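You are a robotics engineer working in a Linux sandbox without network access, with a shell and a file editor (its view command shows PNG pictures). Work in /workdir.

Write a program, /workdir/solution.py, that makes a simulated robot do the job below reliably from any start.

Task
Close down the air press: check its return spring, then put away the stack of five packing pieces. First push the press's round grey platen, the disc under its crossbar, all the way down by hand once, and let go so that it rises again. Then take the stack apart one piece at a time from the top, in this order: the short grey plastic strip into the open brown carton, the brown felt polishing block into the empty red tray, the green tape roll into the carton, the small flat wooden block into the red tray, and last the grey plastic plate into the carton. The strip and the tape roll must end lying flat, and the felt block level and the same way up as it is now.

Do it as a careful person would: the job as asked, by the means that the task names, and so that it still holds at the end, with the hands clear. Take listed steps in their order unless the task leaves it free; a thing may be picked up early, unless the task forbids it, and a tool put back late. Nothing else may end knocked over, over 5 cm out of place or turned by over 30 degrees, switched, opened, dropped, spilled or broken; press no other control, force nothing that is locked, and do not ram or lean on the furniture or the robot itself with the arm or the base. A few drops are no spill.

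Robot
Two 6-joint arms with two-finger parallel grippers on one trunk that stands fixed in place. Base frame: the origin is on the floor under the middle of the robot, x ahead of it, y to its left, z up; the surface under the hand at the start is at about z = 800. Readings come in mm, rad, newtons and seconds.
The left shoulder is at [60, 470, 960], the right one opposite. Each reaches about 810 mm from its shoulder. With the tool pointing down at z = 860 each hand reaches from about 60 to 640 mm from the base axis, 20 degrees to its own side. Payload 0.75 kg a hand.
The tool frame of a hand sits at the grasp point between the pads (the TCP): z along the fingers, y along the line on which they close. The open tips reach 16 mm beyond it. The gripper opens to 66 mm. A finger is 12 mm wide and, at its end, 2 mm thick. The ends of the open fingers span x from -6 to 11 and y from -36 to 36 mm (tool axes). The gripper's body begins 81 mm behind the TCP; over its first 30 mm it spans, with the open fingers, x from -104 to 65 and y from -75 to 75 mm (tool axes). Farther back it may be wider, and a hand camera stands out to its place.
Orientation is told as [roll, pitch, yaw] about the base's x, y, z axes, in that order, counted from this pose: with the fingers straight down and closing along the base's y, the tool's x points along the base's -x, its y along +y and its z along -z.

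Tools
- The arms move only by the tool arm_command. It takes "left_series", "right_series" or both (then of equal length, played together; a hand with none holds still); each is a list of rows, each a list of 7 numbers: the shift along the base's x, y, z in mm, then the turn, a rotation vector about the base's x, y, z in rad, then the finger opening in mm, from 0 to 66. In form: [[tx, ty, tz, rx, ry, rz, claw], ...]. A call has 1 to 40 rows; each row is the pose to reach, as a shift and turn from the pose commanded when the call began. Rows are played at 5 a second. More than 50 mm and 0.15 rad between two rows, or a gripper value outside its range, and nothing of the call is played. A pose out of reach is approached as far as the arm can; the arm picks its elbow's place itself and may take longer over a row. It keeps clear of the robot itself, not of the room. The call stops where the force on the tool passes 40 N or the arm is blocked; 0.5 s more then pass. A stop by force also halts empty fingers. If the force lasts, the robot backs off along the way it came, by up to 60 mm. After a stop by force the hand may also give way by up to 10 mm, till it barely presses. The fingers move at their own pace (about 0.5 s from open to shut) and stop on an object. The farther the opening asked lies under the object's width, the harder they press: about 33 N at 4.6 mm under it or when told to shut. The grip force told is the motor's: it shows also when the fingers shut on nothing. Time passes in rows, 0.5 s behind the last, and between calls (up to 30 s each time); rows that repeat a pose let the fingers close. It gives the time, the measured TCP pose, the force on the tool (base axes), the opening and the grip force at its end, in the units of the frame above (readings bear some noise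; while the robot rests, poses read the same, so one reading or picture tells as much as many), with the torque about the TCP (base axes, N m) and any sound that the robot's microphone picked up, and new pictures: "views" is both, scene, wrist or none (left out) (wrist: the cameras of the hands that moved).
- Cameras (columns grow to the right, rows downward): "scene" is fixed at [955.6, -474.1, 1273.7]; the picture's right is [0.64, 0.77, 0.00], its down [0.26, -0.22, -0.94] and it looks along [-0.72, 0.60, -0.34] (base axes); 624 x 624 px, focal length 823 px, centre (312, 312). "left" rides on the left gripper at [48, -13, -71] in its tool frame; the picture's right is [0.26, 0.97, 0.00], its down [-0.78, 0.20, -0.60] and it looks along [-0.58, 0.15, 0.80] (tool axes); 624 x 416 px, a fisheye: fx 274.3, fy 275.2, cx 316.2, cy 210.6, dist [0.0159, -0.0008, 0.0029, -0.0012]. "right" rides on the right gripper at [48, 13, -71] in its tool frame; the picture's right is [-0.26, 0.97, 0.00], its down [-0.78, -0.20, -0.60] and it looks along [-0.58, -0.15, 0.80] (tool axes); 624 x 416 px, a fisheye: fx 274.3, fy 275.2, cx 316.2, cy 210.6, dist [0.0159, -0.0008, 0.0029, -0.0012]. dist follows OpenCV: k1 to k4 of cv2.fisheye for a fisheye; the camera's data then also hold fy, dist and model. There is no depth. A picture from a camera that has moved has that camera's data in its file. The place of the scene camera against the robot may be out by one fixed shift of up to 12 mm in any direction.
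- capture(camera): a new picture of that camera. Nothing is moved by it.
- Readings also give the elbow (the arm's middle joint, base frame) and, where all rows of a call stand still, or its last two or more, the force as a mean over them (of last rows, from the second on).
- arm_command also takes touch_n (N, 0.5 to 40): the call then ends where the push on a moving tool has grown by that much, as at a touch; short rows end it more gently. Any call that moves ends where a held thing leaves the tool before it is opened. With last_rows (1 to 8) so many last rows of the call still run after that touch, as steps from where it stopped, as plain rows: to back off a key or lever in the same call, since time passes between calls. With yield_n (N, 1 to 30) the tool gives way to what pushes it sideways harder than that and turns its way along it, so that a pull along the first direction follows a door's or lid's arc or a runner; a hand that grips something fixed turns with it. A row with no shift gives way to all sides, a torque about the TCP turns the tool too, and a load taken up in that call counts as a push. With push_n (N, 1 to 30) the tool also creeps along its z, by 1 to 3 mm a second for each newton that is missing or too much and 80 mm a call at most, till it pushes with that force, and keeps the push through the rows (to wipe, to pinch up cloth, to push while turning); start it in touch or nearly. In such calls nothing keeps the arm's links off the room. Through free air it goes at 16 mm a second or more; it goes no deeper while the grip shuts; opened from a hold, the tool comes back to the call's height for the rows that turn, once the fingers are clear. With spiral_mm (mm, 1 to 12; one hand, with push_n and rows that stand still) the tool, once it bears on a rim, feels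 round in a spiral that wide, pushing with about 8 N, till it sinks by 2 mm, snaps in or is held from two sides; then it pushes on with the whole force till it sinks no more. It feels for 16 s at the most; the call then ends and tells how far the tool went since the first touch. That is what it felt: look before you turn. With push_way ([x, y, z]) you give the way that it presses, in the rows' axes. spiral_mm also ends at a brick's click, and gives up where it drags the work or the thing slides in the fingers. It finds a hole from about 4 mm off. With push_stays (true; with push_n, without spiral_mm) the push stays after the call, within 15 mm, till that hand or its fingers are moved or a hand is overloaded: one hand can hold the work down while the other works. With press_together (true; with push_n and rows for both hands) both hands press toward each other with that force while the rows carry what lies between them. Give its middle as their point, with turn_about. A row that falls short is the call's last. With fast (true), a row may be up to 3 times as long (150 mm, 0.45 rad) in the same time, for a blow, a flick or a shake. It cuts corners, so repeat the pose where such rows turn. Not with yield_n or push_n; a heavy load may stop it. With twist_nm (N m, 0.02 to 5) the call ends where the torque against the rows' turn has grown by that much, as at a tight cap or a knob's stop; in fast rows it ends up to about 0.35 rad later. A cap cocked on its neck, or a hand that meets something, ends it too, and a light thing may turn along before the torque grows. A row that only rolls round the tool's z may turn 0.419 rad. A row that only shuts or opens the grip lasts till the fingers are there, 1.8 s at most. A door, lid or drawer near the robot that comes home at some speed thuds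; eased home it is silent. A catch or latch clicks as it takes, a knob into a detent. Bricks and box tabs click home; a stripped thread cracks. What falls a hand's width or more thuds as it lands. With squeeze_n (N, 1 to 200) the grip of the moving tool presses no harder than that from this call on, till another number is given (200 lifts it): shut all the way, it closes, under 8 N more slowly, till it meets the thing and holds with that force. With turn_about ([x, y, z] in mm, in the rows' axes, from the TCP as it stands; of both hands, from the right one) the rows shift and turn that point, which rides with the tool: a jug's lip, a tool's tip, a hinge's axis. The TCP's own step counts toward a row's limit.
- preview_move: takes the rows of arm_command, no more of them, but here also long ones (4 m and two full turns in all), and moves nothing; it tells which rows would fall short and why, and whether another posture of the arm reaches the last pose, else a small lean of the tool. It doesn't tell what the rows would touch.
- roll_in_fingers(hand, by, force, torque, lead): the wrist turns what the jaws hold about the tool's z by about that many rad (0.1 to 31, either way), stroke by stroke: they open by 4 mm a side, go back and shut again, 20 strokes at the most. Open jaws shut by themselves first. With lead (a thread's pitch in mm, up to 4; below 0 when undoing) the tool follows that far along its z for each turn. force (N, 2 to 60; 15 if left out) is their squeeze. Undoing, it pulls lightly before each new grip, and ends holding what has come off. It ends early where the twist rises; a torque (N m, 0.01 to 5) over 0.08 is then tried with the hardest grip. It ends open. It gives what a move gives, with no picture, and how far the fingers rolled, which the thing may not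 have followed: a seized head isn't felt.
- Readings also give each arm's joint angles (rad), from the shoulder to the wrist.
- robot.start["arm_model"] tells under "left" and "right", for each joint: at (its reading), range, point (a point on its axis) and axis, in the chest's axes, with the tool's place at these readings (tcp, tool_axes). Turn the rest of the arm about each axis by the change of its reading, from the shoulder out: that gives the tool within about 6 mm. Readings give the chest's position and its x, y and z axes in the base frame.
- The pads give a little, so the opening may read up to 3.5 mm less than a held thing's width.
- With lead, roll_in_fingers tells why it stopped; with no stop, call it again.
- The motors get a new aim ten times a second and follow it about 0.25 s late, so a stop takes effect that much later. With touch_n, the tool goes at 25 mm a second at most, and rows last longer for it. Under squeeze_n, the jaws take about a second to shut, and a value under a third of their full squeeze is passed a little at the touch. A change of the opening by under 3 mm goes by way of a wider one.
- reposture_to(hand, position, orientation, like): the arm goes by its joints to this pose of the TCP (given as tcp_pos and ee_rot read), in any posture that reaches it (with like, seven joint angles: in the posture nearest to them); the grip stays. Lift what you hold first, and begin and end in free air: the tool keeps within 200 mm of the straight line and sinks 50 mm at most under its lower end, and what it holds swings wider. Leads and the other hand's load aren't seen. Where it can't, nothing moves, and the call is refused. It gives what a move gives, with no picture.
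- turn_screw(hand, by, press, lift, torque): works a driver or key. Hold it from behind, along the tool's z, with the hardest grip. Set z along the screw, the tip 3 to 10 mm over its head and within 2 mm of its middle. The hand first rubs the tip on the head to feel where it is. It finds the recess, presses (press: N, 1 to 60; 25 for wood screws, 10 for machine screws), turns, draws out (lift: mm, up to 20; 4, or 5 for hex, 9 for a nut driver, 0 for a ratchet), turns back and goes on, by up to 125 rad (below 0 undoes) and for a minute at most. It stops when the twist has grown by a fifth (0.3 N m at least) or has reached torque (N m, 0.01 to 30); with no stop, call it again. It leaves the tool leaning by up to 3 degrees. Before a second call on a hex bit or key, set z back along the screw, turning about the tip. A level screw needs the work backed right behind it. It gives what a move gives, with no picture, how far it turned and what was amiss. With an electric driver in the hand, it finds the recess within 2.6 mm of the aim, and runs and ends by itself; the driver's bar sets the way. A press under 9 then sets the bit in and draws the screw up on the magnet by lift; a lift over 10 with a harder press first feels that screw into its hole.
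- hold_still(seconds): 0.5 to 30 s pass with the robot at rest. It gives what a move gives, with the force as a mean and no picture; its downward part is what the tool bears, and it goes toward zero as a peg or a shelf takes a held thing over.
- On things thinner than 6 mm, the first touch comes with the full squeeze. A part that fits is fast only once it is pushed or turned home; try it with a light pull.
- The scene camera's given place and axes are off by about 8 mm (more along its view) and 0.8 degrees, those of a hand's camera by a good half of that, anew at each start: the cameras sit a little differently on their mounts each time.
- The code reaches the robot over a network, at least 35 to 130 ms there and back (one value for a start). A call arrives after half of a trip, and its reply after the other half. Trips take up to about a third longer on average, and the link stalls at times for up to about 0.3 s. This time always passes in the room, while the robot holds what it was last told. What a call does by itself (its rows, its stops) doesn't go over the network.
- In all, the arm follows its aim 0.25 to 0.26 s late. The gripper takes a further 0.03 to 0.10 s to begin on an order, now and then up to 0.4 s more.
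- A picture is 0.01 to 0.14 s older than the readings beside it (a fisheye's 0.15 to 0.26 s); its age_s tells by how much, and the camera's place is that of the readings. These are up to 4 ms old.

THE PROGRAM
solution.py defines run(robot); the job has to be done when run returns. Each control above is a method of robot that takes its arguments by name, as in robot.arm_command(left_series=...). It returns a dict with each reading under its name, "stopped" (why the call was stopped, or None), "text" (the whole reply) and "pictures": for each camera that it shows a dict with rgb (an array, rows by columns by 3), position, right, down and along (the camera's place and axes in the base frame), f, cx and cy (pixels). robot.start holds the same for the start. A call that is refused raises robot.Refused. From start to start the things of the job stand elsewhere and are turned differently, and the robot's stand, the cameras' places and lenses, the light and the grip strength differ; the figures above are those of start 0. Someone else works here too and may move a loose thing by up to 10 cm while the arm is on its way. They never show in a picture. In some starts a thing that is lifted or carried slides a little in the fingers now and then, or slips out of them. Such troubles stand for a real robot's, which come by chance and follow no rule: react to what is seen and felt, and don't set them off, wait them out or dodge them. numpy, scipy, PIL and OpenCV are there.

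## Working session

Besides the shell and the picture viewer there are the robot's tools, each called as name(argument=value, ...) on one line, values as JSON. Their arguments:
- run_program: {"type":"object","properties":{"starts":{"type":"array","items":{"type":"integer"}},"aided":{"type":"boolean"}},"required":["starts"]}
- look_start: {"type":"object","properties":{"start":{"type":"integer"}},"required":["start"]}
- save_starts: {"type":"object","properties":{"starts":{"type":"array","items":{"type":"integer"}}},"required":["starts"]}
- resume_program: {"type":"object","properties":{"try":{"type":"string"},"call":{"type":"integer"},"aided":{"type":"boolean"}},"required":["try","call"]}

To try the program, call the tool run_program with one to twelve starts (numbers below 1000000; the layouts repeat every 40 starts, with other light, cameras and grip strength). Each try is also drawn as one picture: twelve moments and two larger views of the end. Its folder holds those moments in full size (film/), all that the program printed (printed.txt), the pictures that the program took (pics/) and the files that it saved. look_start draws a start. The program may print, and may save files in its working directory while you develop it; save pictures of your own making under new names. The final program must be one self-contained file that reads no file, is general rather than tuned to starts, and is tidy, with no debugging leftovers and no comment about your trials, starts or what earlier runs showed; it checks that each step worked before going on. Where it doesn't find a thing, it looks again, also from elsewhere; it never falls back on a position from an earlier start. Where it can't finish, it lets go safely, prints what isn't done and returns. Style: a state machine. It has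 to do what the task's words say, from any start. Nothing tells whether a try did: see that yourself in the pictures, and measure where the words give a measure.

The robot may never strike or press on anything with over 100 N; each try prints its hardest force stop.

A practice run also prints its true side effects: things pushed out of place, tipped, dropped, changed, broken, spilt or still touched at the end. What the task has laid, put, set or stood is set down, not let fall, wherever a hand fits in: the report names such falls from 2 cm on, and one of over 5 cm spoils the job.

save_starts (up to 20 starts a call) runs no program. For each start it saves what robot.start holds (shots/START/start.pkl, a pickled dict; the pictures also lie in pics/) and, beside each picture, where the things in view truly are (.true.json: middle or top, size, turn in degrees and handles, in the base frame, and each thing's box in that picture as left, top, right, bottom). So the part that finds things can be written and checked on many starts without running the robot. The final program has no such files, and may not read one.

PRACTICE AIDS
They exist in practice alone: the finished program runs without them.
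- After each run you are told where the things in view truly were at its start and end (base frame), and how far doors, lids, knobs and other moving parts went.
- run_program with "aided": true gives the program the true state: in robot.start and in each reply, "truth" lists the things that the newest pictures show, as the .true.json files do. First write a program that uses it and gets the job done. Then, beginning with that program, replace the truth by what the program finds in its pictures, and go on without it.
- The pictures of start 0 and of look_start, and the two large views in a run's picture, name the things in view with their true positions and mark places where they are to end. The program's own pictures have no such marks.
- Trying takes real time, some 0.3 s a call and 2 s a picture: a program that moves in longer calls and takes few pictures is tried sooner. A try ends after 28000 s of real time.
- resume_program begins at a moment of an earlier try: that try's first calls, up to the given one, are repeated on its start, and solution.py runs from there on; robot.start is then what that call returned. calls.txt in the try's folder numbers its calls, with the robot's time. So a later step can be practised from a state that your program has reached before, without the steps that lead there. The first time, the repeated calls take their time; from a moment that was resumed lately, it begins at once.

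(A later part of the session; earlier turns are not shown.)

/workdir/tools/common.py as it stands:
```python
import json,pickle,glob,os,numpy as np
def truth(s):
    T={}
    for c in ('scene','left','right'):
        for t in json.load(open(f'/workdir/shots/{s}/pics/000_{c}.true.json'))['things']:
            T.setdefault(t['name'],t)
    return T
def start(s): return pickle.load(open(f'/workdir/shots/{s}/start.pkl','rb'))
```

View /workdir/tmp/scenes0.png

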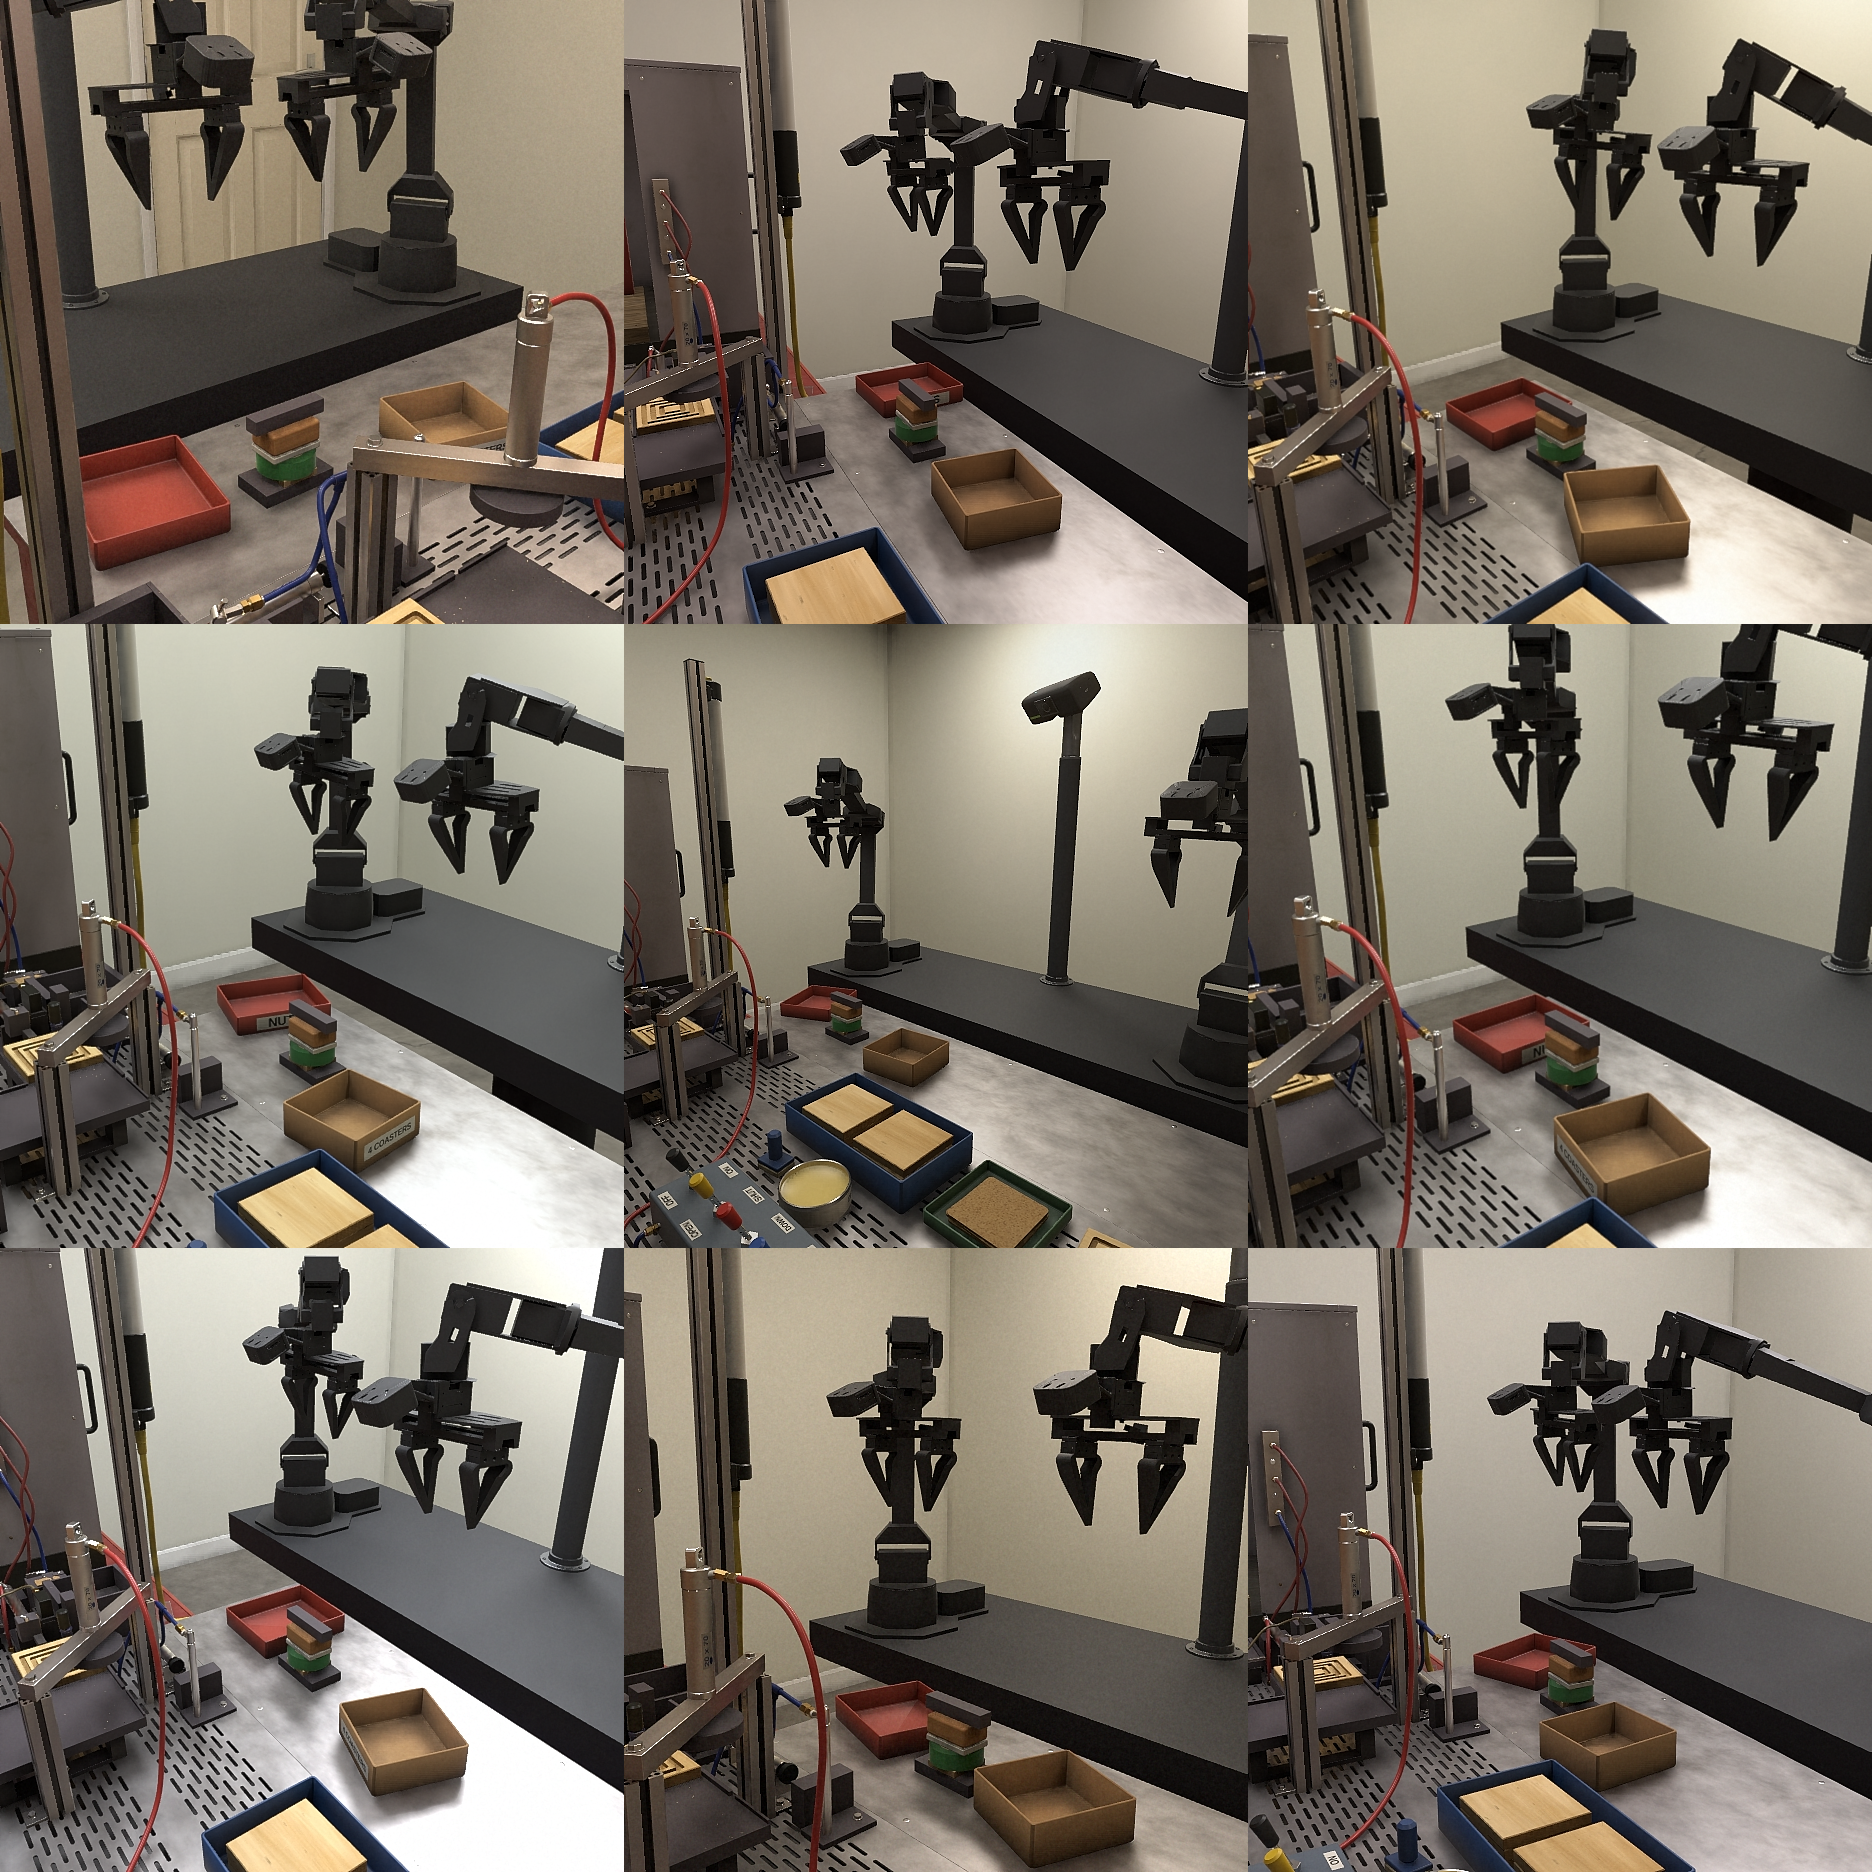

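View /workdir/tmp/wr.png

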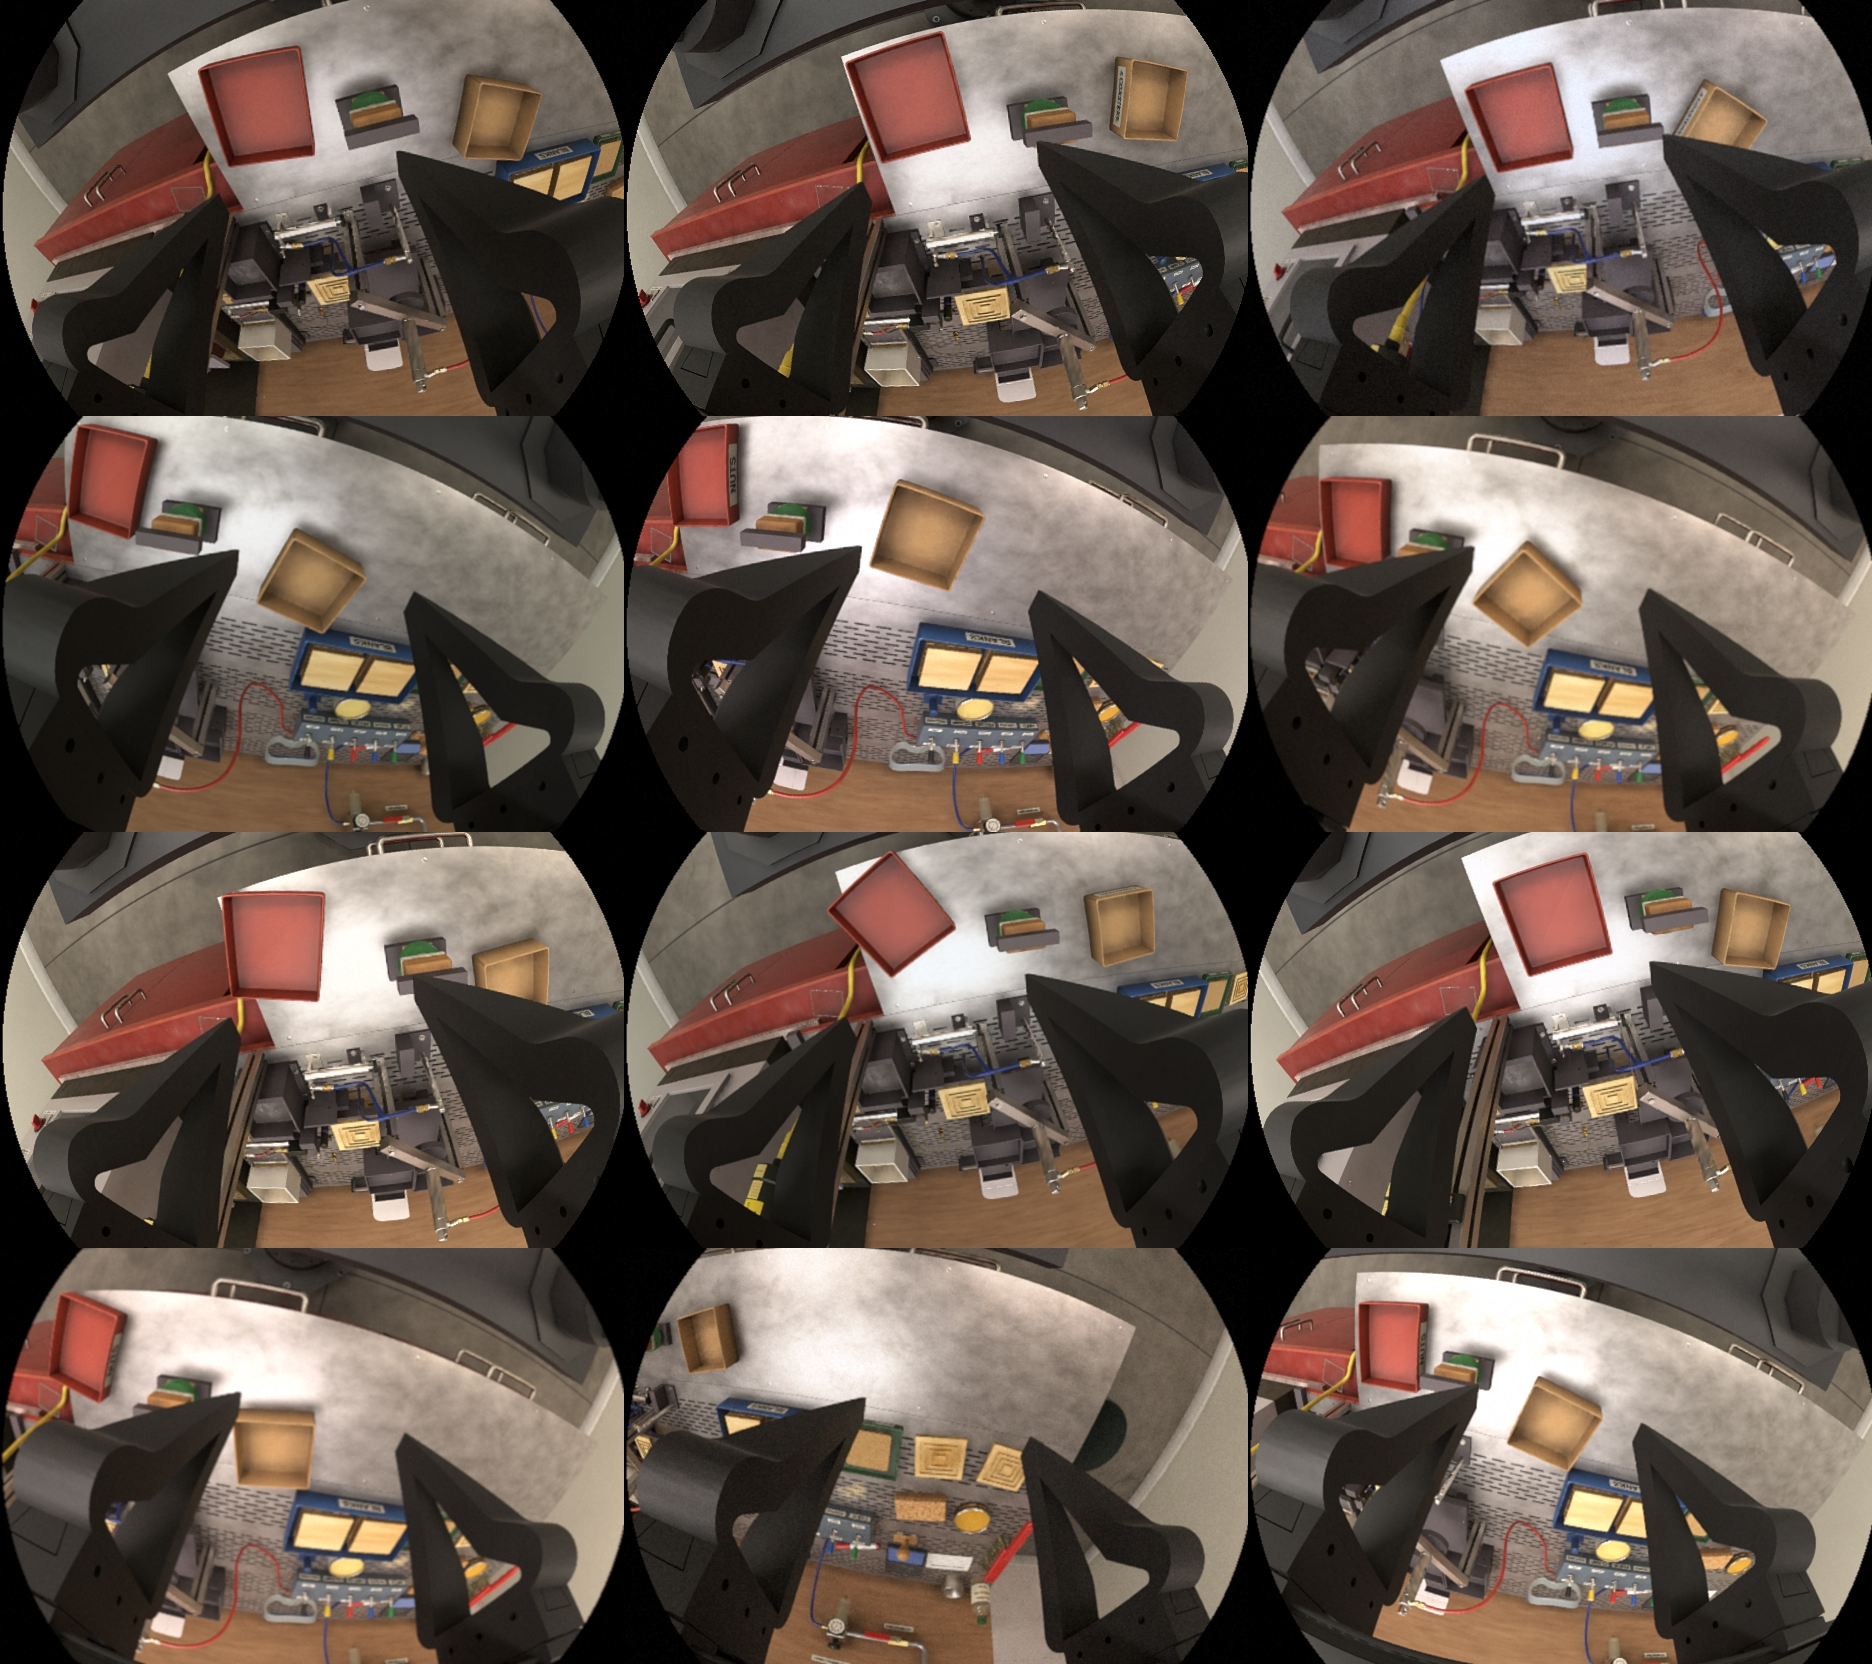

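```bash
cd /workdir; cat >> tools/common.py <<'E'
def project(p,X):
    X=np.atleast_2d(np.asarray(X,float))-np.asarray(p['position'])
    x,y,z=X@np.asarray(p['right']),X@np.asarray(p['down']),X@np.asarray(p['along'])
    if p.get('model')=='fisheye':
        r=np.hypot(x,y);th=np.arctan2(r,z);k=p['dist']
        td=th*(1+k[0]*th**2+k[1]*th**4+k[2]*th**6+k[3]*th**8)
        return np.c_[p['cx']+p['f']*td*x/r,p['cy']+p['fy']*td*y/r]
    return np.c_[p['cx']+p['f']*x/z,p['cy']+p['f']*y/z]
E
python3 - <<'E'
import sys; sys.path.insert(0,'tools')
from common import *
import cv2
def sheet(name,key,starts,half,off=(0,0,0)):
    tiles=[]
    for s in starts:
        S=start(s);p=S['pictures']['scene'];c=np.array(truth(s)[key]['centre'])+off
        u,v=project(p,c)[0];d=np.linalg.norm(c-p['position']);k=300/(half*p['f']/d)
        M=np.array([[k,0,300-k*u],[0,k,300-k*v]])
        t=cv2.warpAffine(p['rgb'],M,(600,600),flags=cv2.INTER_CUBIC)
        t=(255*(t/255.)**0.75).astype(np.uint8)
        cv2.putText(t,str(s),(5,25),0,.8,(255,255,0),2);cv2.circle(t,(300,300),2,(0,255,0),-1);tiles.append(t)
    W=np.vstack([np.hstack(tiles[i:i+3]) for i in range(0,len(tiles),3)])
    cv2.imwrite(name,W[...,::-1])
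sheet('tmp/press.png','press platen',[0,20,25,3,8,24,19,29,21],150)
sheet('tmp/stack.png','insulating tape',[0,20,25,7,21,16],75,(0,0,10))
E
```

```text
(no output)
```

View /workdir/tmp/press.png

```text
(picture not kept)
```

View /workdir/tmp/stack.png

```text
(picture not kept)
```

```bash
cd /workdir; cat > solution.py <<'E'
import numpy as np, pickle, time
from scipy.spatial.transform import Rotation as Rot
R0=np.diag([-1.,1,-1])
LOG=[]
def keep(tag,r):
    d={k:v for k,v in r.items() if k!='pictures'}; d['pictures']=r.get('pictures'); d['tag']=tag; LOG.append(d); return r
def pose(r,h): return np.array(r[h+'_tcp_pos']),Rot.from_euler('xyz',r[h+'_ee_rot']).as_matrix()@R0
def ori(yaw,tilt=0,head=0):
    y,t,h=np.radians([yaw,tilt,head])
    return Rot.from_rotvec(t*np.array([np.sin(h),-np.cos(h),0])).as_matrix()@Rot.from_rotvec([0,0,y]).as_matrix()@R0
def run(robot):
    st={'r':keep('start',robot.start)}
    cmd={h:pose(robot.start,h) for h in('left','right')}
    def go(h,p,R,g=66,views='wrist',**k):
        p0,Ra=cmd[h]; d=np.array(p)-p0; w=Rot.from_matrix(R@Ra.T).as_rotvec()
        n=int(max(1,np.ceil(np.linalg.norm(d)/30),np.ceil(np.linalg.norm(w)/.12)))
        rows=[list(d*i/n)+list(w*i/n)+[g] for i in list(range(1,n+1))+[n,n]]
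        if views: k['views']=views
        t=time.time()
        r=robot.arm_command(**{h+'_series':rows},**k); cmd[h]=(np.array(p,float),R)
        r['cmd']=cmd[h]; r['hand']=h; keep('go',r)
        q,Q=pose(r,h)
        print(h,p,'err',np.round(q-p,1),np.round(np.degrees(Rot.from_matrix(Q@R.T).as_rotvec()),1),r['stopped'],r[h+'_ft_force'],r['time'],round(time.time()-t,1))
        return r
    try:
        print(robot.preview_move(right_series=[[0,0,0,0,0,0,66]]))
        print(robot.preview_move(right_series=[[500,0,0,0,0,0,66]]))
        r=go('left',[280,380,1100],ori(0)); print(r['text']); print(r.keys())
        for g in (40,20,0): go('right',[273,-97,1105],ori(0),g,views='both')
        for p,o in [([330,-60,1050],(0,)),([380,-100,1000],(0,)),([360,-30,960],(0,)),([360,-30,960],(45,)),([360,-30,960],(90,)),([360,-30,930],(90,)),([360,-30,960],(90,20,90)),
                    ([400,100,960],(70,30,60)),([330,-60,1000],(135,)),([330,-160,1000],(180,)),([310,-170,950],(90,)),([310,-170,900],(45,)),([250,-250,1000],(30,)),([280,-100,1000],(-45,)),([330,-30,1000],(-80,)),
                    ([400,-100,1100],(0,)),([480,-100,1100],(0,10,0)),([500,-40,1060],(0,25,0)),([500,20,1060],(-20,35,10)),([520,-150,1100],(30,20,30)),([450,-40,980],(0,35,0)),([540,-30,1020],(0,40,0)),([400,-100,1100],(0,))]:
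            go('right',p,ori(*o),views='both' if p[2]<965 and p[1]==-30 else 'wrist')
        go('right',[280,-380,1100],ori(0))
        for p,o in [([330,100,1050],(0,)),([400,160,960],(0,)),([400,160,930],(-45,)),([380,100,1000],(-90,)),([360,-30,960],(-90,15,-90)),([360,-30,930],(-90,25,-90)),([330,60,1000],(-135,)),([300,60,1000],(30,)),([300,200,1100],(-30,))]:
            go('left',p,ori(*o))
    finally:
        pickle.dump(LOG,open('log.pkl','wb'))
E
```

```text
(no output)
```

run_program(starts=[0], aided=true)

```text
start 0: the program ran to its end; ended at 84 s after 39 calls; force stops 0; side effects: none; picture: runs/003_start0/film.png
truly, at the start (base frame, mm): press platen middle [651.0, -43.0, 946.0], slid to -0.0 (shut 0.0, open 70.0); short grey plastic strip middle [360.0, -30.0, 882.0], turned -90.0 degrees; coaster carton middle [411.0, 162.0, 822.0], turned 75.0 degrees; felt polishing block middle [360.0, -30.0, 858.0], turned -90.0 degrees; red parts tray middle [310.0, -171.0, 816.0], turned -10.0 degrees; insulating tape middle [360.0, -30.0, 832.0], turned -90.0 degrees; wooden packing piece middle [360.0, -30.0, 819.0], turned -90.0 degrees; grey plastic plate middle [360.0, -30.0, 807.0], turned -90.0 degrees; clamp pad middle [527.0, -134.0, 830.0], slid to -0.0 (shut 0.0, open 30.0); pine blank middle [572.0, 247.0, 834.0], turned -88.0 degrees; pine blank middle [571.0, 247.0, 822.0], turned -88.0 degrees; pine blank middle [572.0, 247.0, 810.0], turned -90.0 degrees; fittings drawer middle [356.0, 43.0, 675.0], slid to 0.0 (shut 0.0, open 340.0)
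truly, at the end (base frame, mm): press platen middle [651.0, -43.0, 946.0], slid to -0.0 (shut 0.0, open 70.0); short grey plastic strip middle [360.0, -30.0, 882.0], turned -90.0 degrees; coaster carton middle [411.0, 162.0, 822.0], turned 75.0 degrees; felt polishing block middle [360.0, -30.0, 858.0], turned -90.0 degrees; red parts tray middle [310.0, -171.0, 816.0], turned -10.0 degrees; insulating tape middle [360.0, -30.0, 832.0], turned -90.0 degrees; wooden packing piece middle [360.0, -30.0, 819.0], turned -90.0 degrees; grey plastic plate middle [360.0, -30.0, 807.0], turned -90.0 degrees; pine blank middle [572.0, 247.0, 834.0], turned -88.0 degrees; pine blank middle [571.0, 247.0, 822.0], turned -88.0 degrees; blue parts box middle [570.0, 305.0, 822.0], turned -90.0 degrees; pine blank middle [569.0, 362.0, 834.0], turned -89.0 degrees; pine blank middle [570.0, 364.0, 822.0], turned -90.0 degrees; clear acrylic offcut middle [444.0, -404.0, 755.0], turned -108.0 degrees; long grey plastic bar middle [520.0, -481.0, 809.0], turned -90.0 degrees; fittings drawer middle [356.0, 43.0, 675.0], slid to 0.0 (shut 0.0, open 340.0)
truly, parts that move: press platen slides from 0 (shut) to 70 (open) mm: -0 at the start, -0 to -0 on the way, -0 at the end; clamp pad slides from 0 (shut) to 30 (open) mm: -0 at the start, -0 to -0 on the way, -0 at the end; fittings drawer slides from 0 (shut) to 340 (open) mm: 0 at the start, 0 to 0 on the way, 0 at the end; transfer pusher slides from 0 (shut) to 122 (open) mm: -0 at the start, -0 to -0 on the way, -0 at the end; packing drawer slides from 0 (shut) to 340 (open) mm: 0 at the start, 0 to 0 on the way, 0 at the end
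 -3.  -16.3] [-1.7  2.7  0.2] None [15.6, 19.5, 2.1] 19.1 3.5
right [400, 100, 960] err [-2.1 -5.5 -4.5] [-0.2  1.3  0.6] None [-16.2, -25.4, -4.7] 21.1 3.5
right [330, -60, 1000] err [ -0.5   1.2 -14.1] [-2.3  2.7 -0.3] None [14.6, 22.9, 3.0] 24.3 4.5
right [330, -160, 1000] err [-1.3 -1.2 -6.2] [-2.6  2.2 -0.2] None [12.8, 16.9, 4.0] 26.7 4.0
right [310, -170, 950] err [-1.5 -1.7 -4. ] [-0.9  2.4  0.2] None [7.7, 9.6, -2.8] 30.5 5.0
right [310, -170, 900] err [-1.9 -2.9  9.4] [0.9 0.6 0.1] None [2.7, 2.7, 7.6] 32.9 4.0
right [250, -250, 1000] err [2.5 1.7 1.2] [0.1 0.9 0.4] None [10.2, 11.2, 2.6] 34.9 3.4
right [280, -100, 1000] err [-2.  -6.5  4. ] [-0.2 -0.7 -0. ] None [-9.1, -15.6, -7.4] 38.0 3.7
right [330, -30, 1000] err [-2.4 -3.1  3.6] [-1.1 -0.6  0.5] None [-13.8, -24.9, -9.2] 40.3 4.0
right [400, -100, 1100] err [-0.4 -1.4  1.1] [ 0.5 -0.1 -0.1] None [4.1, 4.8, 5.7] 43.7 4.6
right [480, -100, 1100] err [-78.   -2.2   3.9] [ 0.7  9.3 -0.1] None [-6.3, -7.3, -2.5] 44.5 2.6
right [500, -40, 1060] err [-76.6  -4.8   0. ] [-0.3 10.   0.5] None [-15.1, -20.2, -9.5] 46.1 3.3
right [500, 20, 1060] err [-75.9  -4.6  -7.3] [1.9 9.  2.9] None [5.2, 9.0, 6.8] 47.9 3.3
right [520, -150, 1100] err [-73.   -1.8 -17.1] [-5.4 10.5  0.1] None [9.6, 7.3, -0.8] 50.4 4.0
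right [450, -40, 980] err [-78.3  -5.7   5.1] [0.1 9.4 0.4] None [-1.3, -5.1, 2.4] 52.6 3.9
right [540, -30, 1020] err [-81.1  -2.7  -1.7] [0.2 9.6 0.7] None [-17.2, -24.8, -9.4] 54.4 3.4
right [400, -100, 1100] err [-76.8   0.4 -12. ] [-0.8 10.1  0.1] None [12.2, 16.2, 5.5] 56.6 3.5
right [280, -380, 1100] err [-75.3  -0.5   3.7] [ 0.8  9.4 -0.1] None [10.3, 5.8, 7.7] 59.8 4.6
left [330, 100, 1050] err [-0.6  4.1  1.2] [-0.2  0.2  0.1] None [-13.2, 17.8, -10.8] 62.8 3.6
left [400, 160, 960] err [-1.6  2.1  5.3] [-0.7 -0.5 -0. ] None [3.5, -4.0, 6.6] 64.7 2.9
left [400, 160, 930] err [-1.5  1.   5.9] [-0.8  0.3  0.2] None [3.3, -3.6, 6.1] 67.1 3.2
left [380, 100, 1000] err [-1.2  2.6  1.3] [-0.   1.4  0.3] None [-16.0, 19.0, -8.7] 69.5 3.0
left [360, -30, 960] err [-0.1  5.7 -1.5] [ 0.7  1.7 -0.2] None [-16.1, 24.7, -5.5] 71.5 3.0
left [360, -30, 930] err [ -2.4   2.8 -20.9] [ 1.8  2.5 -0.6] None [15.7, -23.2, -0.5] 72.9 2.4
left [330, 60, 1000] err [ -1.5   2.7 -18.4] [2.8 3.  0.4] None [1.8, -1.0, -8.4] 75.4 3.0
left [300, 60, 1000] err [  0.7   0.9 -13.3] [ 1.6  0.5 -0.2] None [12.8, -21.7, 4.8] 81.2 5.1
left [300, 200, 1100] err [ 3.1 -1.7 -6.3] [ 0.2  1.1 -0. ] None [10.5, -13.4, 5.3] 84.0 3.5
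```

```bash
cd /workdir; ls runs/003_start0 ; head -c 6000 runs/003_start0/printed.txt; head -20 runs/003_start0/calls.txt; python3 - <<'E'
import pickle
L=pickle.load(open('runs/003_start0/log.pkl','rb'))
for i,r in enumerate(L):
    ls=[l for l in r['text'].split('\n') if not l.startswith(('left_','right_','time','chest'))]
    if ls: print(i,ls)
E
```

```text
calls.txt
film
film.png
log.pkl
pics
printed.txt
solution.py
{'stopped': None, 'text': 'every row is in reach', 'every row is in reach': '', 'truth': [{'name': 'press platen', 'centre': [651.0, -43.0, 946.0], 'moves': 'slides', 'axis': [0.0, 0.0, -1.0], 'now': -0.0, 'shut_open': [0.0, 70.0]}, {'name': 'short grey plastic strip', 'centre': [360.0, -30.0, 882.0], 'size': [86.0, 18.0, 16.0], 'yaw': -90.0, 'tilt': 0, 'foot_top_z': [874.0, 890.0]}, {'name': 'coaster carton', 'centre': [411.0, 162.0, 822.0], 'size': [118.0, 118.0, 45.0], 'yaw': 75.0, 'tilt': 0, 'foot_top_z': [800.0, 845.0]}, {'name': 'felt polishing block', 'centre': [360.0, -30.0, 858.0], 'size': [60.0, 40.0, 32.0], 'yaw': -90.0, 'tilt': 0, 'foot_top_z': [842.0, 874.0]}, {'name': 'red parts tray', 'centre': [310.0, -171.0, 816.0], 'size': [150.0, 130.0, 32.0], 'yaw': -10.0, 'tilt': 0, 'foot_top_z': [800.0, 832.0]}, {'name': 'insulating tape', 'centre': [360.0, -30.0, 832.0], 'size': [62.0, 62.0, 19.0], 'yaw': -90.0, 'tilt': 0, 'foot_top_z': [823.0, 842.0]}, {'name': 'wooden packing piece', 'centre': [360.0, -30.0, 819.0], 'size': [43.0, 50.0, 8.0], 'yaw': -90.0, 'tilt': 0, 'foot_top_z': [815.0, 823.0]}, {'name': 'grey plastic plate', 'centre': [360.0, -30.0, 807.0], 'size': [87.0, 51.0, 15.0], 'yaw': -90.0, 'tilt': 0, 'foot_top_z': [800.0, 815.0]}, {'name': 'clamp pad', 'centre': [527.0, -134.0, 830.0], 'moves': 'slides', 'axis': [0.0, 1.0, 0.0], 'now':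 -0.0, 'shut_open': [0.0, 30.0]}, {'name': 'pine blank', 'centre': [572.0, 247.0, 834.0], 'size': [95.0, 95.0, 12.0], 'yaw': -88.0, 'tilt': 0, 'foot_top_z': [828.0, 840.0]}, {'name': 'pine blank', 'centre': [571.0, 247.0, 822.0], 'size': [95.0, 95.0, 12.0], 'yaw': -88.0, 'tilt': 0, 'foot_top_z': [816.0, 828.0]}, {'name': 'pine blank', 'centre': [572.0, 247.0, 810.0], 'size': [95.0, 95.0, 12.0], 'yaw': -90.0, 'tilt': 0, 'foot_top_z': [804.0, 816.0]}, {'name': 'fittings drawer', 'centre': [356.0, 43.0, 675.0], 'handles': [[186.0, 43.0, 691.0]], 'moves': 'slides', 'axis': [-1.0, 0.0, 0.0], 'now': 0.0, 'shut_open': [0.0, 340.0]}], 'pictures': {}}
{'stopped': None, 'text': 'right hand would fall short: row 1 (row 1: joint 5 at its end (1 is at the shoulder); short by 387.0 mm and 0.0 rad; no clear posture reaches the last pose from here)', 'right hand would fall short': 'row 1 (row 1: joint 5 at its end (1 is at the shoulder); short by 387.0 mm and 0.0 rad; no clear posture reaches the last pose from here)', 'truth': [{'name': 'press platen', 'centre': [651.0, -43.0, 946.0], 'moves': 'slides', 'axis': [0.0, 0.0, -1.0], 'now': -0.0, 'shut_open': [0.0, 70.0]}, {'name': 'short grey plastic strip', 'centre': [360.0, -30.0, 882.0], 'size': [86.0, 18.0, 16.0], 'yaw': -90.0, 'tilt': 0, 'foot_top_z': [874.0, 890.0]}, {'name': 'coaster carton', 'centre': [411.0, 162.0, 822.0], 'size': [118.0, 118.0, 45.0], 'yaw': 75.0, 'tilt': 0, 'foot_top_z': [800.0, 845.0]}, {'name': 'felt polishing block', 'centre': [360.0, -30.0, 858.0], 'size': [60.0, 40.0, 32.0], 'yaw': -90.0, 'tilt': 0, 'foot_top_z': [842.0, 874.0]}, {'name': 'red parts tray', 'centre': [310.0, -171.0, 816.0], 'size': [150.0, 130.0, 32.0], 'yaw': -10.0, 'tilt': 0, 'foot_top_z': [800.0, 832.0]}, {'name': 'insulating tape', 'centre':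 [360.0, -30.0, 832.0], 'size': [62.0, 62.0, 19.0], 'yaw': -90.0, 'tilt': 0, 'foot_top_z': [823.0, 842.0]}, {'name': 'wooden packing piece', 'centre': [360.0, -30.0, 819.0], 'size': [43.0, 50.0, 8.0], 'yaw': -90.0, 'tilt': 0, 'foot_top_z': [815.0, 823.0]}, {'name': 'grey plastic plate', 'centre': [360.0, -30.0, 807.0], 'size': [87.0, 51.0, 15.0], 'yaw': -90.0, 'tilt': 0, 'foot_top_z': [800.0, 815.0]}, {'name': 'clamp pad', 'centre': [527.0, -134.0, 830.0], 'moves': 'slides', 'axis': [0.0, 1.0, 0.0], 'now': -0.0, 'shut_open': [0.0, 30.0]}, {'name': 'pine blank', 'centre': [572.0, 247.0, 834.0], 'size': [95.0, 95.0, 12.0], 'yaw': -88.0, 'tilt': 0, 'foot_top_z': [828.0, 840.0]}, {'name': 'pine blank', 'centre': [571.0, 247.0, 822.0], 'size': [95.0, 95.0, 12.0], 'yaw': -88.0, 'tilt': 0, 'foot_top_z': [816.0, 828.0]}, {'name': 'pine blank', 'centre': [572.0, 247.0, 810.0], 'size': [95.0, 95.0, 12.0], 'yaw': -90.0, 'tilt': 0, 'foot_top_z': [804.0, 816.0]}, {'name': 'fittings drawer', 'centre': [356.0, 43.0, 675.0], 'handles': [[186.0, 43.0, 691.0]], 'moves': 'slides', 'axis': [-1.0, 0.0, 0.0], 'now': 0.0, 'shut_open': [0.0, 340.0]}], 'pictures': {}}
left [280, 380, 1100] err [2.7 2.1 2.1] [-0.4  0.4  0.2] None [11.9, -6.6, 7.2] 2.9 4.1
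time: 2.9
left_tcp_pos: [282.7, 382.1, 1102.1]
left_ee_rot: [-0.007, 0.007, 0.003]
left_ft_force: [11.9, -6.6, 7.2]
left_mean force: [12.1, -5.41, 6.93]
left_ft_torque: [0.0, -0.36, 0.05]
left_grip_width: 66.0
left_finger_force: 0.1
left_joint angles: [0.37, -0.382, 0.0, 1.815, 0.009, 1.714, 0.374]
left_elbow: [7.1, 490.2, 1261.1]
right_tcp_pos: [273.1, -97.4, 1105.8]
right_ee_rot: [-0.012, 0.007, 0.0]
right_ft_force: [-3.5, -7.5, -6.1]
right_mean force: [-3.98, -7.95, -6.12]
right_ft_torque: [0.3, -0.05, 0.04]
right_grip_width: 66.0
right_finger_force: 0.0
right_joint angles: [1.051, 0.284, 0.0, 1.035, 0.0, 1.836, 1.049]
right_elbow: [129.9, -347.0, 1231.1]
left joints allow a turn about the tool's z of: [3.316, -2.618]
chest position: [0.0, -0.1, 960.0]
chest axes: [[1.0, 0.0, 0.0], [0.0, 1.0, 0.0], [0.0, 0.0, 1.0]]
dict_keys(['stopped', 'text', 'time', 'left_tcp_pos', 'left_ee_rot', 'left_ft_force', 'left_mean force', 'left_ft_torque', 'left_grip_width', 'left_finger_force', 'left_joint angles', 'left_elbow', 'right_tcp_pos', 'right_ee_rot', 'right_ft_force', 'right_mean force', 'right_ft_torque', 'right_grip_width', 'right_finger_force', 'right_joint angles', 'right_elbow', "left joints allow a turn about the tool's z of", 'chest position', 'chest axes', 'truth', 'pictures', 'cmd', 'hand'])
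right [273, -97, 1105] err [ 1.1  1.2 -4.2] [-0.5  0.2  0.1] None [8.8, 16.3, 10.7] 4.1 3.3
right [273, -97, 1105] err [ 0.7  1.1 -3.8] [-0.5  0.3  0.1] None [-1.9, -2.6, -4.8] 5.3 3.0
right [273, -97, 1105] err [ 0.5  1.2 -3.9] [-0.6  0.3  0.1] None [1 0.1 s preview_move
2 0.1 s preview_move
3 2.9 s arm_command
4 4.1 s arm_command
5 5.3 s arm_command
6 6.7 s arm_command
7 8.3 s arm_command
8 9.9 s arm_command
9 11.5 s arm_command
10 13.9 s arm_command
11 16.3 s arm_command
12 17.5 s arm_command
13 19.1 s arm_command
14 21.1 s arm_command
15 24.3 s arm_command
16 26.7 s arm_command
17 30.5 s arm_command
18 32.9 s arm_command
19 34.9 s arm_command
20 38.0 s arm_command
1 ["left joints allow a turn about the tool's z of: [3.316, -2.618]"]
2 ["right joints allow a turn about the tool's z of: [1.92, -4.014]"]
3 ["right joints allow a turn about the tool's z of: [1.92, -4.014]"]
4 ["right joints allow a turn about the tool's z of: [1.92, -4.014]"]
5 ["right joints allow a turn about the tool's z of: [1.92, -4.014]"]
6 ["right joints allow a turn about the tool's z of: [2.094, -3.84]"]
7 ["right joints allow a turn about the tool's z of: [2.094, -4.014]"]
8 ["right joints allow a turn about the tool's z of: [2.793, -3.142]"]
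9 ["right joints allow a turn about the tool's z of: [3.665, -2.443]"]
10 ["right joints allow a turn about the tool's z of: [3.665, -2.443]"]
11 ["right joints allow a turn about the tool's z of: [3.84, -2.269]"]
12 ["right joints allow a turn about the tool's z of: [3.142, -2.793]"]
13 ["right joints allow a turn about the tool's z of: [4.363, -1.571]"]
14 ["right joints allow a turn about the tool's z of: [5.236, -0.698]"]
15 ["right joints allow a turn about the tool's z of: [3.665, -2.269]"]
16 ["right joints allow a turn about the tool's z of: [2.967, -3.142]"]
17 ["right joints allow a turn about the tool's z of: [2.618, -3.316]"]
18 ["right joints allow a turn about the tool's z of: [1.222, -4.887]"]
19 ["right joints allow a turn about the tool's z of: [0.524, -5.411]"]
20 ["right joints allow a turn about the tool's z of: [2.094, -3.84]"]
21 ['right hand out of reach, approached as far as the arm can: row 1 (row 1: joint 5 at its end (1 is at the shoulder); short by 24.0 mm and 0.052 rad)', "right joints allow a turn about the tool's z of: [2.094, -3.84]"]
22 ["right joints allow a turn about the tool's z of: [2.094, -3.84]"]
23 ["right joints allow a turn about the tool's z of: [1.745, -4.363]"]
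24 ["right joints allow a turn about the tool's z of: [2.793, -3.142]"]
25 ["right joints allow a turn about the tool's z of: [1.745, -4.189]"]
26 ["right joints allow a turn about the tool's z of: [1.92, -4.014]"]
27 ["right joints allow a turn about the tool's z of: [2.094, -4.014]"]
28 ["right joints allow a turn about the tool's z of: [2.443, -3.491]"]
29 ["left joints allow a turn about the tool's z of: [3.84, -2.094]"]
30 ["left joints allow a turn about the tool's z of: [3.665, -2.269]"]
31 ["left joints allow a turn about the tool's z of: [2.967, -2.967]"]
32 ["left joints allow a turn about the tool's z of: [2.269, -3.665]"]
33 ["left joints allow a turn about the tool's z of: [2.443, -3.665]"]
34 ["left joints allow a turn about the tool's z of: [2.269, -3.665]"]
35 ["left joints allow a turn about the tool's z of: [1.571, -4.363]"]
36 ["left joints allow a turn about the tool's z of: [4.538, -1.396]"]
37 ["left joints allow a turn about the tool's z of: [3.316, -2.618]"]
```

```bash
cd /workdir; cat > tools/kin.py <<'E'
import numpy as np
from scipy.spatial.transform import Rotation as Rot
R0=np.diag([-1.,1,-1])
def rv(v): return Rot.from_rotvec(v).as_matrix()
def lg(R): return Rot.from_matrix(R).as_rotvec()
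def pose(r,h): return np.array(r[h+'_tcp_pos']),Rot.from_euler('xyz',r[h+'_ee_rot']).as_matrix()@R0
USE=[0,1,3,4,5,6]
def joints(r,h): return np.array(r[h+'_joint angles'])[USE]
class Kin:
    def __init__(s,start,h):
        m=start['arm_model'][h]; c=np.array([0,0,960.])
        s.at=np.array(m['at'])[USE]; s.pt=np.array(m['point'])[USE]+c; s.ax=np.array(m['axis'])[USE]; s.ax/=np.linalg.norm(s.ax,axis=1)[:,None]
        s.tcp=np.array(m['tcp'])+c; s.R=Rot.from_matrix(np.array(m['tool_axes']).T).as_matrix(); s.rng=np.array(m['range'])[USE]
    def fk(s,q,jac=False):
        R=np.eye(3);t=np.zeros(3);A=[];P=[]
        for j in range(6):
            A.append(R@s.ax[j]);P.append(R@s.pt[j]+t)
            r=rv(s.ax[j]*(q[j]-s.at[j])); t=t+R@(s.pt[j]-r@s.pt[j]); R=R@r
        p=R@s.tcp+t
        if jac:
            A=np.array(A);return p,R@s.R,np.vstack([np.cross(A,p-np.array(P)).T,A.T]),np.array(P)
        return p,R@s.R
    def ik(s,p,R,q):
        q=q.copy()
        for _ in range(50):
            a,B,J,_=s.fk(q,True); e=np.r_[p-a,200*lg(R@B.T)]; J[3:]*=200
            if np.abs(e).max()<1e-3: break
            d=np.linalg.solve(J.T@J+np.eye(6)*1,J.T@e); q+=d/max(1,np.abs(d).max()/.3)
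        return q
E
python3 - <<'E'
import sys; sys.path.insert(0,'tools')
from kin import *; import pickle
np.set_printoptions(precision=1,suppress=True,linewidth=200)
L=pickle.load(open('runs/003_start0/log.pkl','rb'))
K={h:Kin(L[0],h) for h in('left','right')}
for h in K:
    p,R,J,P=K[h].fk(np.zeros(6),True); print(h,p,np.round(R,3).tolist(),'\n',P,'\n',J[3:].T)
prev={h:joints(L[0],h) for h in K}
for i,r in enumerate(L[1:],1):
    h=r['hand'];q=joints(r,h);p,R=pose(r,h);a,B,J,_=K[h].fk(q,True)
    if 21<=i<=28: continue
    qc=K[h].ik(*r['cmd'],q); J[:3]/=1000
    tau=J.T@np.r_[r[h+'_mean force'],r[h+'_ft_torque']]
    print(i,h[0],'fk',a-p,'move',np.round(1000*(qc-prev[h])).astype(int),'err mrad',np.round(1000*(q-qc)).astype(int),'tau',np.round(tau,2).tolist()); prev[h]=qc
E
```

```text
left [ 119.3  470.  1759.8] [[1.0, 0.001, -0.001], [-0.001, 1.0, -0.0], [0.001, 0.0, 1.0]] 
 [[  60.   470.   912. ]
 [  60.   470.   960. ]
 [ 119.5  470.  1260. ]
 [ 119.5  470.  1459.9]
 [ 119.4  470.  1560. ]
 [ 119.4  470.  1664.8]] 
 [[ 0.  0. -1.]
 [-0.  1.  0.]
 [-0.  1.  0.]
 [-0. -0. -1.]
 [-0.  1.  0.]
 [-0.  0. -1.]]
right [ 119.5 -470.  1759.7] [[1.0, -0.001, -0.001], [0.001, 1.0, -0.0], [0.001, 0.0, 1.0]] 
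 [[  60.  -470.   911.9]
 [  60.  -470.   960. ]
 [ 119.5 -470.  1260. ]
 [ 119.5 -470.  1460. ]
 [ 119.5 -470.  1560. ]
 [ 119.5 -470.  1664.7]] 
 [[ 0.  0.  1.]
 [-0.  1.  0.]
 [-0.  1. -0.]
 [-0. -0.  1.]
 [-0.  1.  0.]
 [-0. -0.  1.]]
1 l fk [ 0.1 -0.4 -0.1] move [-652 -560  627   -2  -80 -653] err mrad [-18  10 -15   9   9 -13] tau [0.09, -0.12, -4.49, 0.01, -2.97, 0.05]
2 r fk [ 0.2  0.1 -0. ] move [  1 -11  18  -1 -21   2] err mrad [-1 11 -1 -1  0 -2] tau [-0.09, -1.58, -4.94, -0.1, -3.17, 0.02]
3 r fk [ 0.   0.  -0.4] move [0 0 0 0 0 0] err mrad [-1 11 -1  1  2 -2] tau [0.01, 0.68, 0.06, -0.12, -0.59, 0.05]
4 r fk [ 0.1 -0.2  0.1] move [0 0 0 0 0 0] err mrad [ 0 10 -1 -1  2 -2] tau [-0.03, 0.26, -0.98, -0.13, -1.24, 0.05]
5 r fk [0.2 0.3 0.4] move [ -63  226 -169    0  -58  -64] err mrad [  3 -17  12  -1   3   0] tau [0.35, 3.04, 6.79, 0.28, 5.15, 0.03]
6 r fk [-0.3 -0.   0.5] move [-131  -29  215    0 -186 -131] err mrad [-1 14  2 -1  2 -4] tau [0.05, -1.57, -5.97, -0.0, -4.2, 0.04]
7 r fk [-0.4  0.1 -0.3] move [ 115  197 -202    0    5  115] err mrad [ -3 -20  30  -1 -11  -7] tau [-0.04, 3.05, 7.0, 0.08, 5.29, -0.04]
8 r fk [-0.7  0.1  0.2] move [   0    0   -1    0    1 -785] err mrad [ -3 -12  17  17   2  -4] tau [0.32, 3.28, 7.28, -0.02, 5.18, 0.05]
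9 r fk [-0.  -0.1 -0.4] move [   0    0    0   -1    0 -785] err mrad [-7 -2 -1 21 20 -3] tau [-0.09, -0.06, 1.63, 0.07, 1.83, 0.06]
10 r fk [ 0.2 -0.6 -0.4] move [  0   6  89   0 -95   0] err mrad [ -7 -10   3  21  16  -5] tau [-0.3, -3.15, -2.88, 0.04, -0.83, 0.06]
11 r fk [-0.1 -0.1 -0.5] move [ -81 -228  329  241 -365 -158] err mrad [ -9  35  -7  19  28 -11] tau [-0.64, -0.45, -6.01, 0.3, -4.3, -0.01]
12 r fk [ 0.2 -0.1  0.1] move [ 139  403 -660 -232   -2  563] err mrad [ -9 -24  54  28 -16 -19] tau [-0.11, 3.83, 7.19, -0.03, 5.86, 0.0]
13 r fk [ 0.2 -0.3 -0.1] move [  -42  -371   434   -10   460 -1174] err mrad [ -6  52 -38  18  44   0] tau [-0.26, -1.45, -6.87, 0.05, -5.63, 0.02]
14 r fk [ 0.  -0.4 -0.4] move [-134 -291  441    0 -150 -919] err mrad [  0  38 -30  -2  54   3] tau [0.17, -0.51, -5.78, 0.2, -3.69, 0.05]
15 r fk [-0.2  0.5  0.1] move [  22  -27  209    0 -181 1592] err mrad [-10  21 -15  23  31 -21] tau [-0.05, -0.37, -5.37, -0.02, -3.64, -0.03]
16 r fk [-0.2  0.2  0.2] move [   0   65   90    1 -154  785] err mrad [-10 -28   5  21  17 -22] tau [-0.01, -2.38, -2.48, 0.01, -0.26, -0.02]
17 r fk [ 0.1  0.1 -0.3] move [ -18 -427  166    0  261  244] err mrad [-13  15 -18  16  12 -23] tau [0.09, -0.43, -4.94, 0.03, -3.27, -0.02]
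18 r fk [-0.6  0.2 -0.5] move [ 176  454 -557    0  101 1485] err mrad [  3 -26  25 -11  -1   3] tau [-0.24, 1.66, 5.79, -0.01, 3.19, -0.06]
19 r fk [ 0.4 -0.2  0.7] move [ -14  341 -542    0  201  597] err mrad [  8  -8  -1 -20  18  -2] tau [0.23, 3.02, 6.77, 0.19, 4.83, -0.05]
20 r fk [0.2 0.2 0. ] move [ -193   223  -773     0   551 -1589] err mrad [ -3 -91 175   6 -93   2] tau [-0.07, 0.15, 0.86, -0.05, 1.4, 0.05]
29 l fk [0.  0.1 0.3] move [ 552  745 -708    0  -37  552] err mrad [ -6 -15  19   4  -4  -5] tau [-0.07, 2.13, 5.93, 0.01, 3.66, -0.08]
30 l fk [-0.1 -0.4  0.2] move [-201   24  264    0 -288 -201] err mrad [ -2 -22  16   4  -9  -5] tau [0.32, -2.73, -2.84, 0.17, -0.61, 0.04]
31 l fk [0.6 0.  0.1] move [   0   24   64   -1  -89 -785] err mrad [ -6 -15   3  14   5  -5] tau [0.12, -2.72, -2.61, 0.07, -0.43, 0.06]
32 l fk [-0.3 -0.4  0.4] move [ 119   70 -349    0  279 -667] err mrad [-8  2 -9 18 23 -2] tau [-0.09, 2.24, 6.42, 0.05, 4.27, 0.04]
33 l fk [ 0.1 -0.  -0.6] move [ 123  232 -243  148 -206  109] err mrad [-12   4  -2  19  28 -11] tau [0.79, 3.26, 7.29, -0.39, 5.94, -0.08]
34 l fk [ 0.1 -0.  -0.4] move [ -35 -101  319  147 -343 -132] err mrad [ -7  42  -9  20  25 -15] tau [-1.1, -0.34, -6.12, 0.23, -4.73, -0.05]
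35 l fk [ 0.2 -0.1 -0.3] move [  43 -124  -88 -295  553 -631] err mrad [ -7  49 -17  17  39  -2] tau [-0.24, 3.28, 1.4, -0.03, -0.76, 0.01]
36 l fk [-0.5  0.1 -0.1] move [  53  -64  103    2  -39 2932] err mrad [ 1 22 10 -6 -3 -4] tau [-0.29, -1.25, -6.66, -0.06, -4.72, -0.03]
37 l fk [ 0.1  0.1 -0.2] move [ -197  -399   227    -1   173 -1244] err mrad [-11  20  -3  14  -1  -9] tau [0.21, -0.3, -5.03, 0.09, -3.74, 0.04]
```

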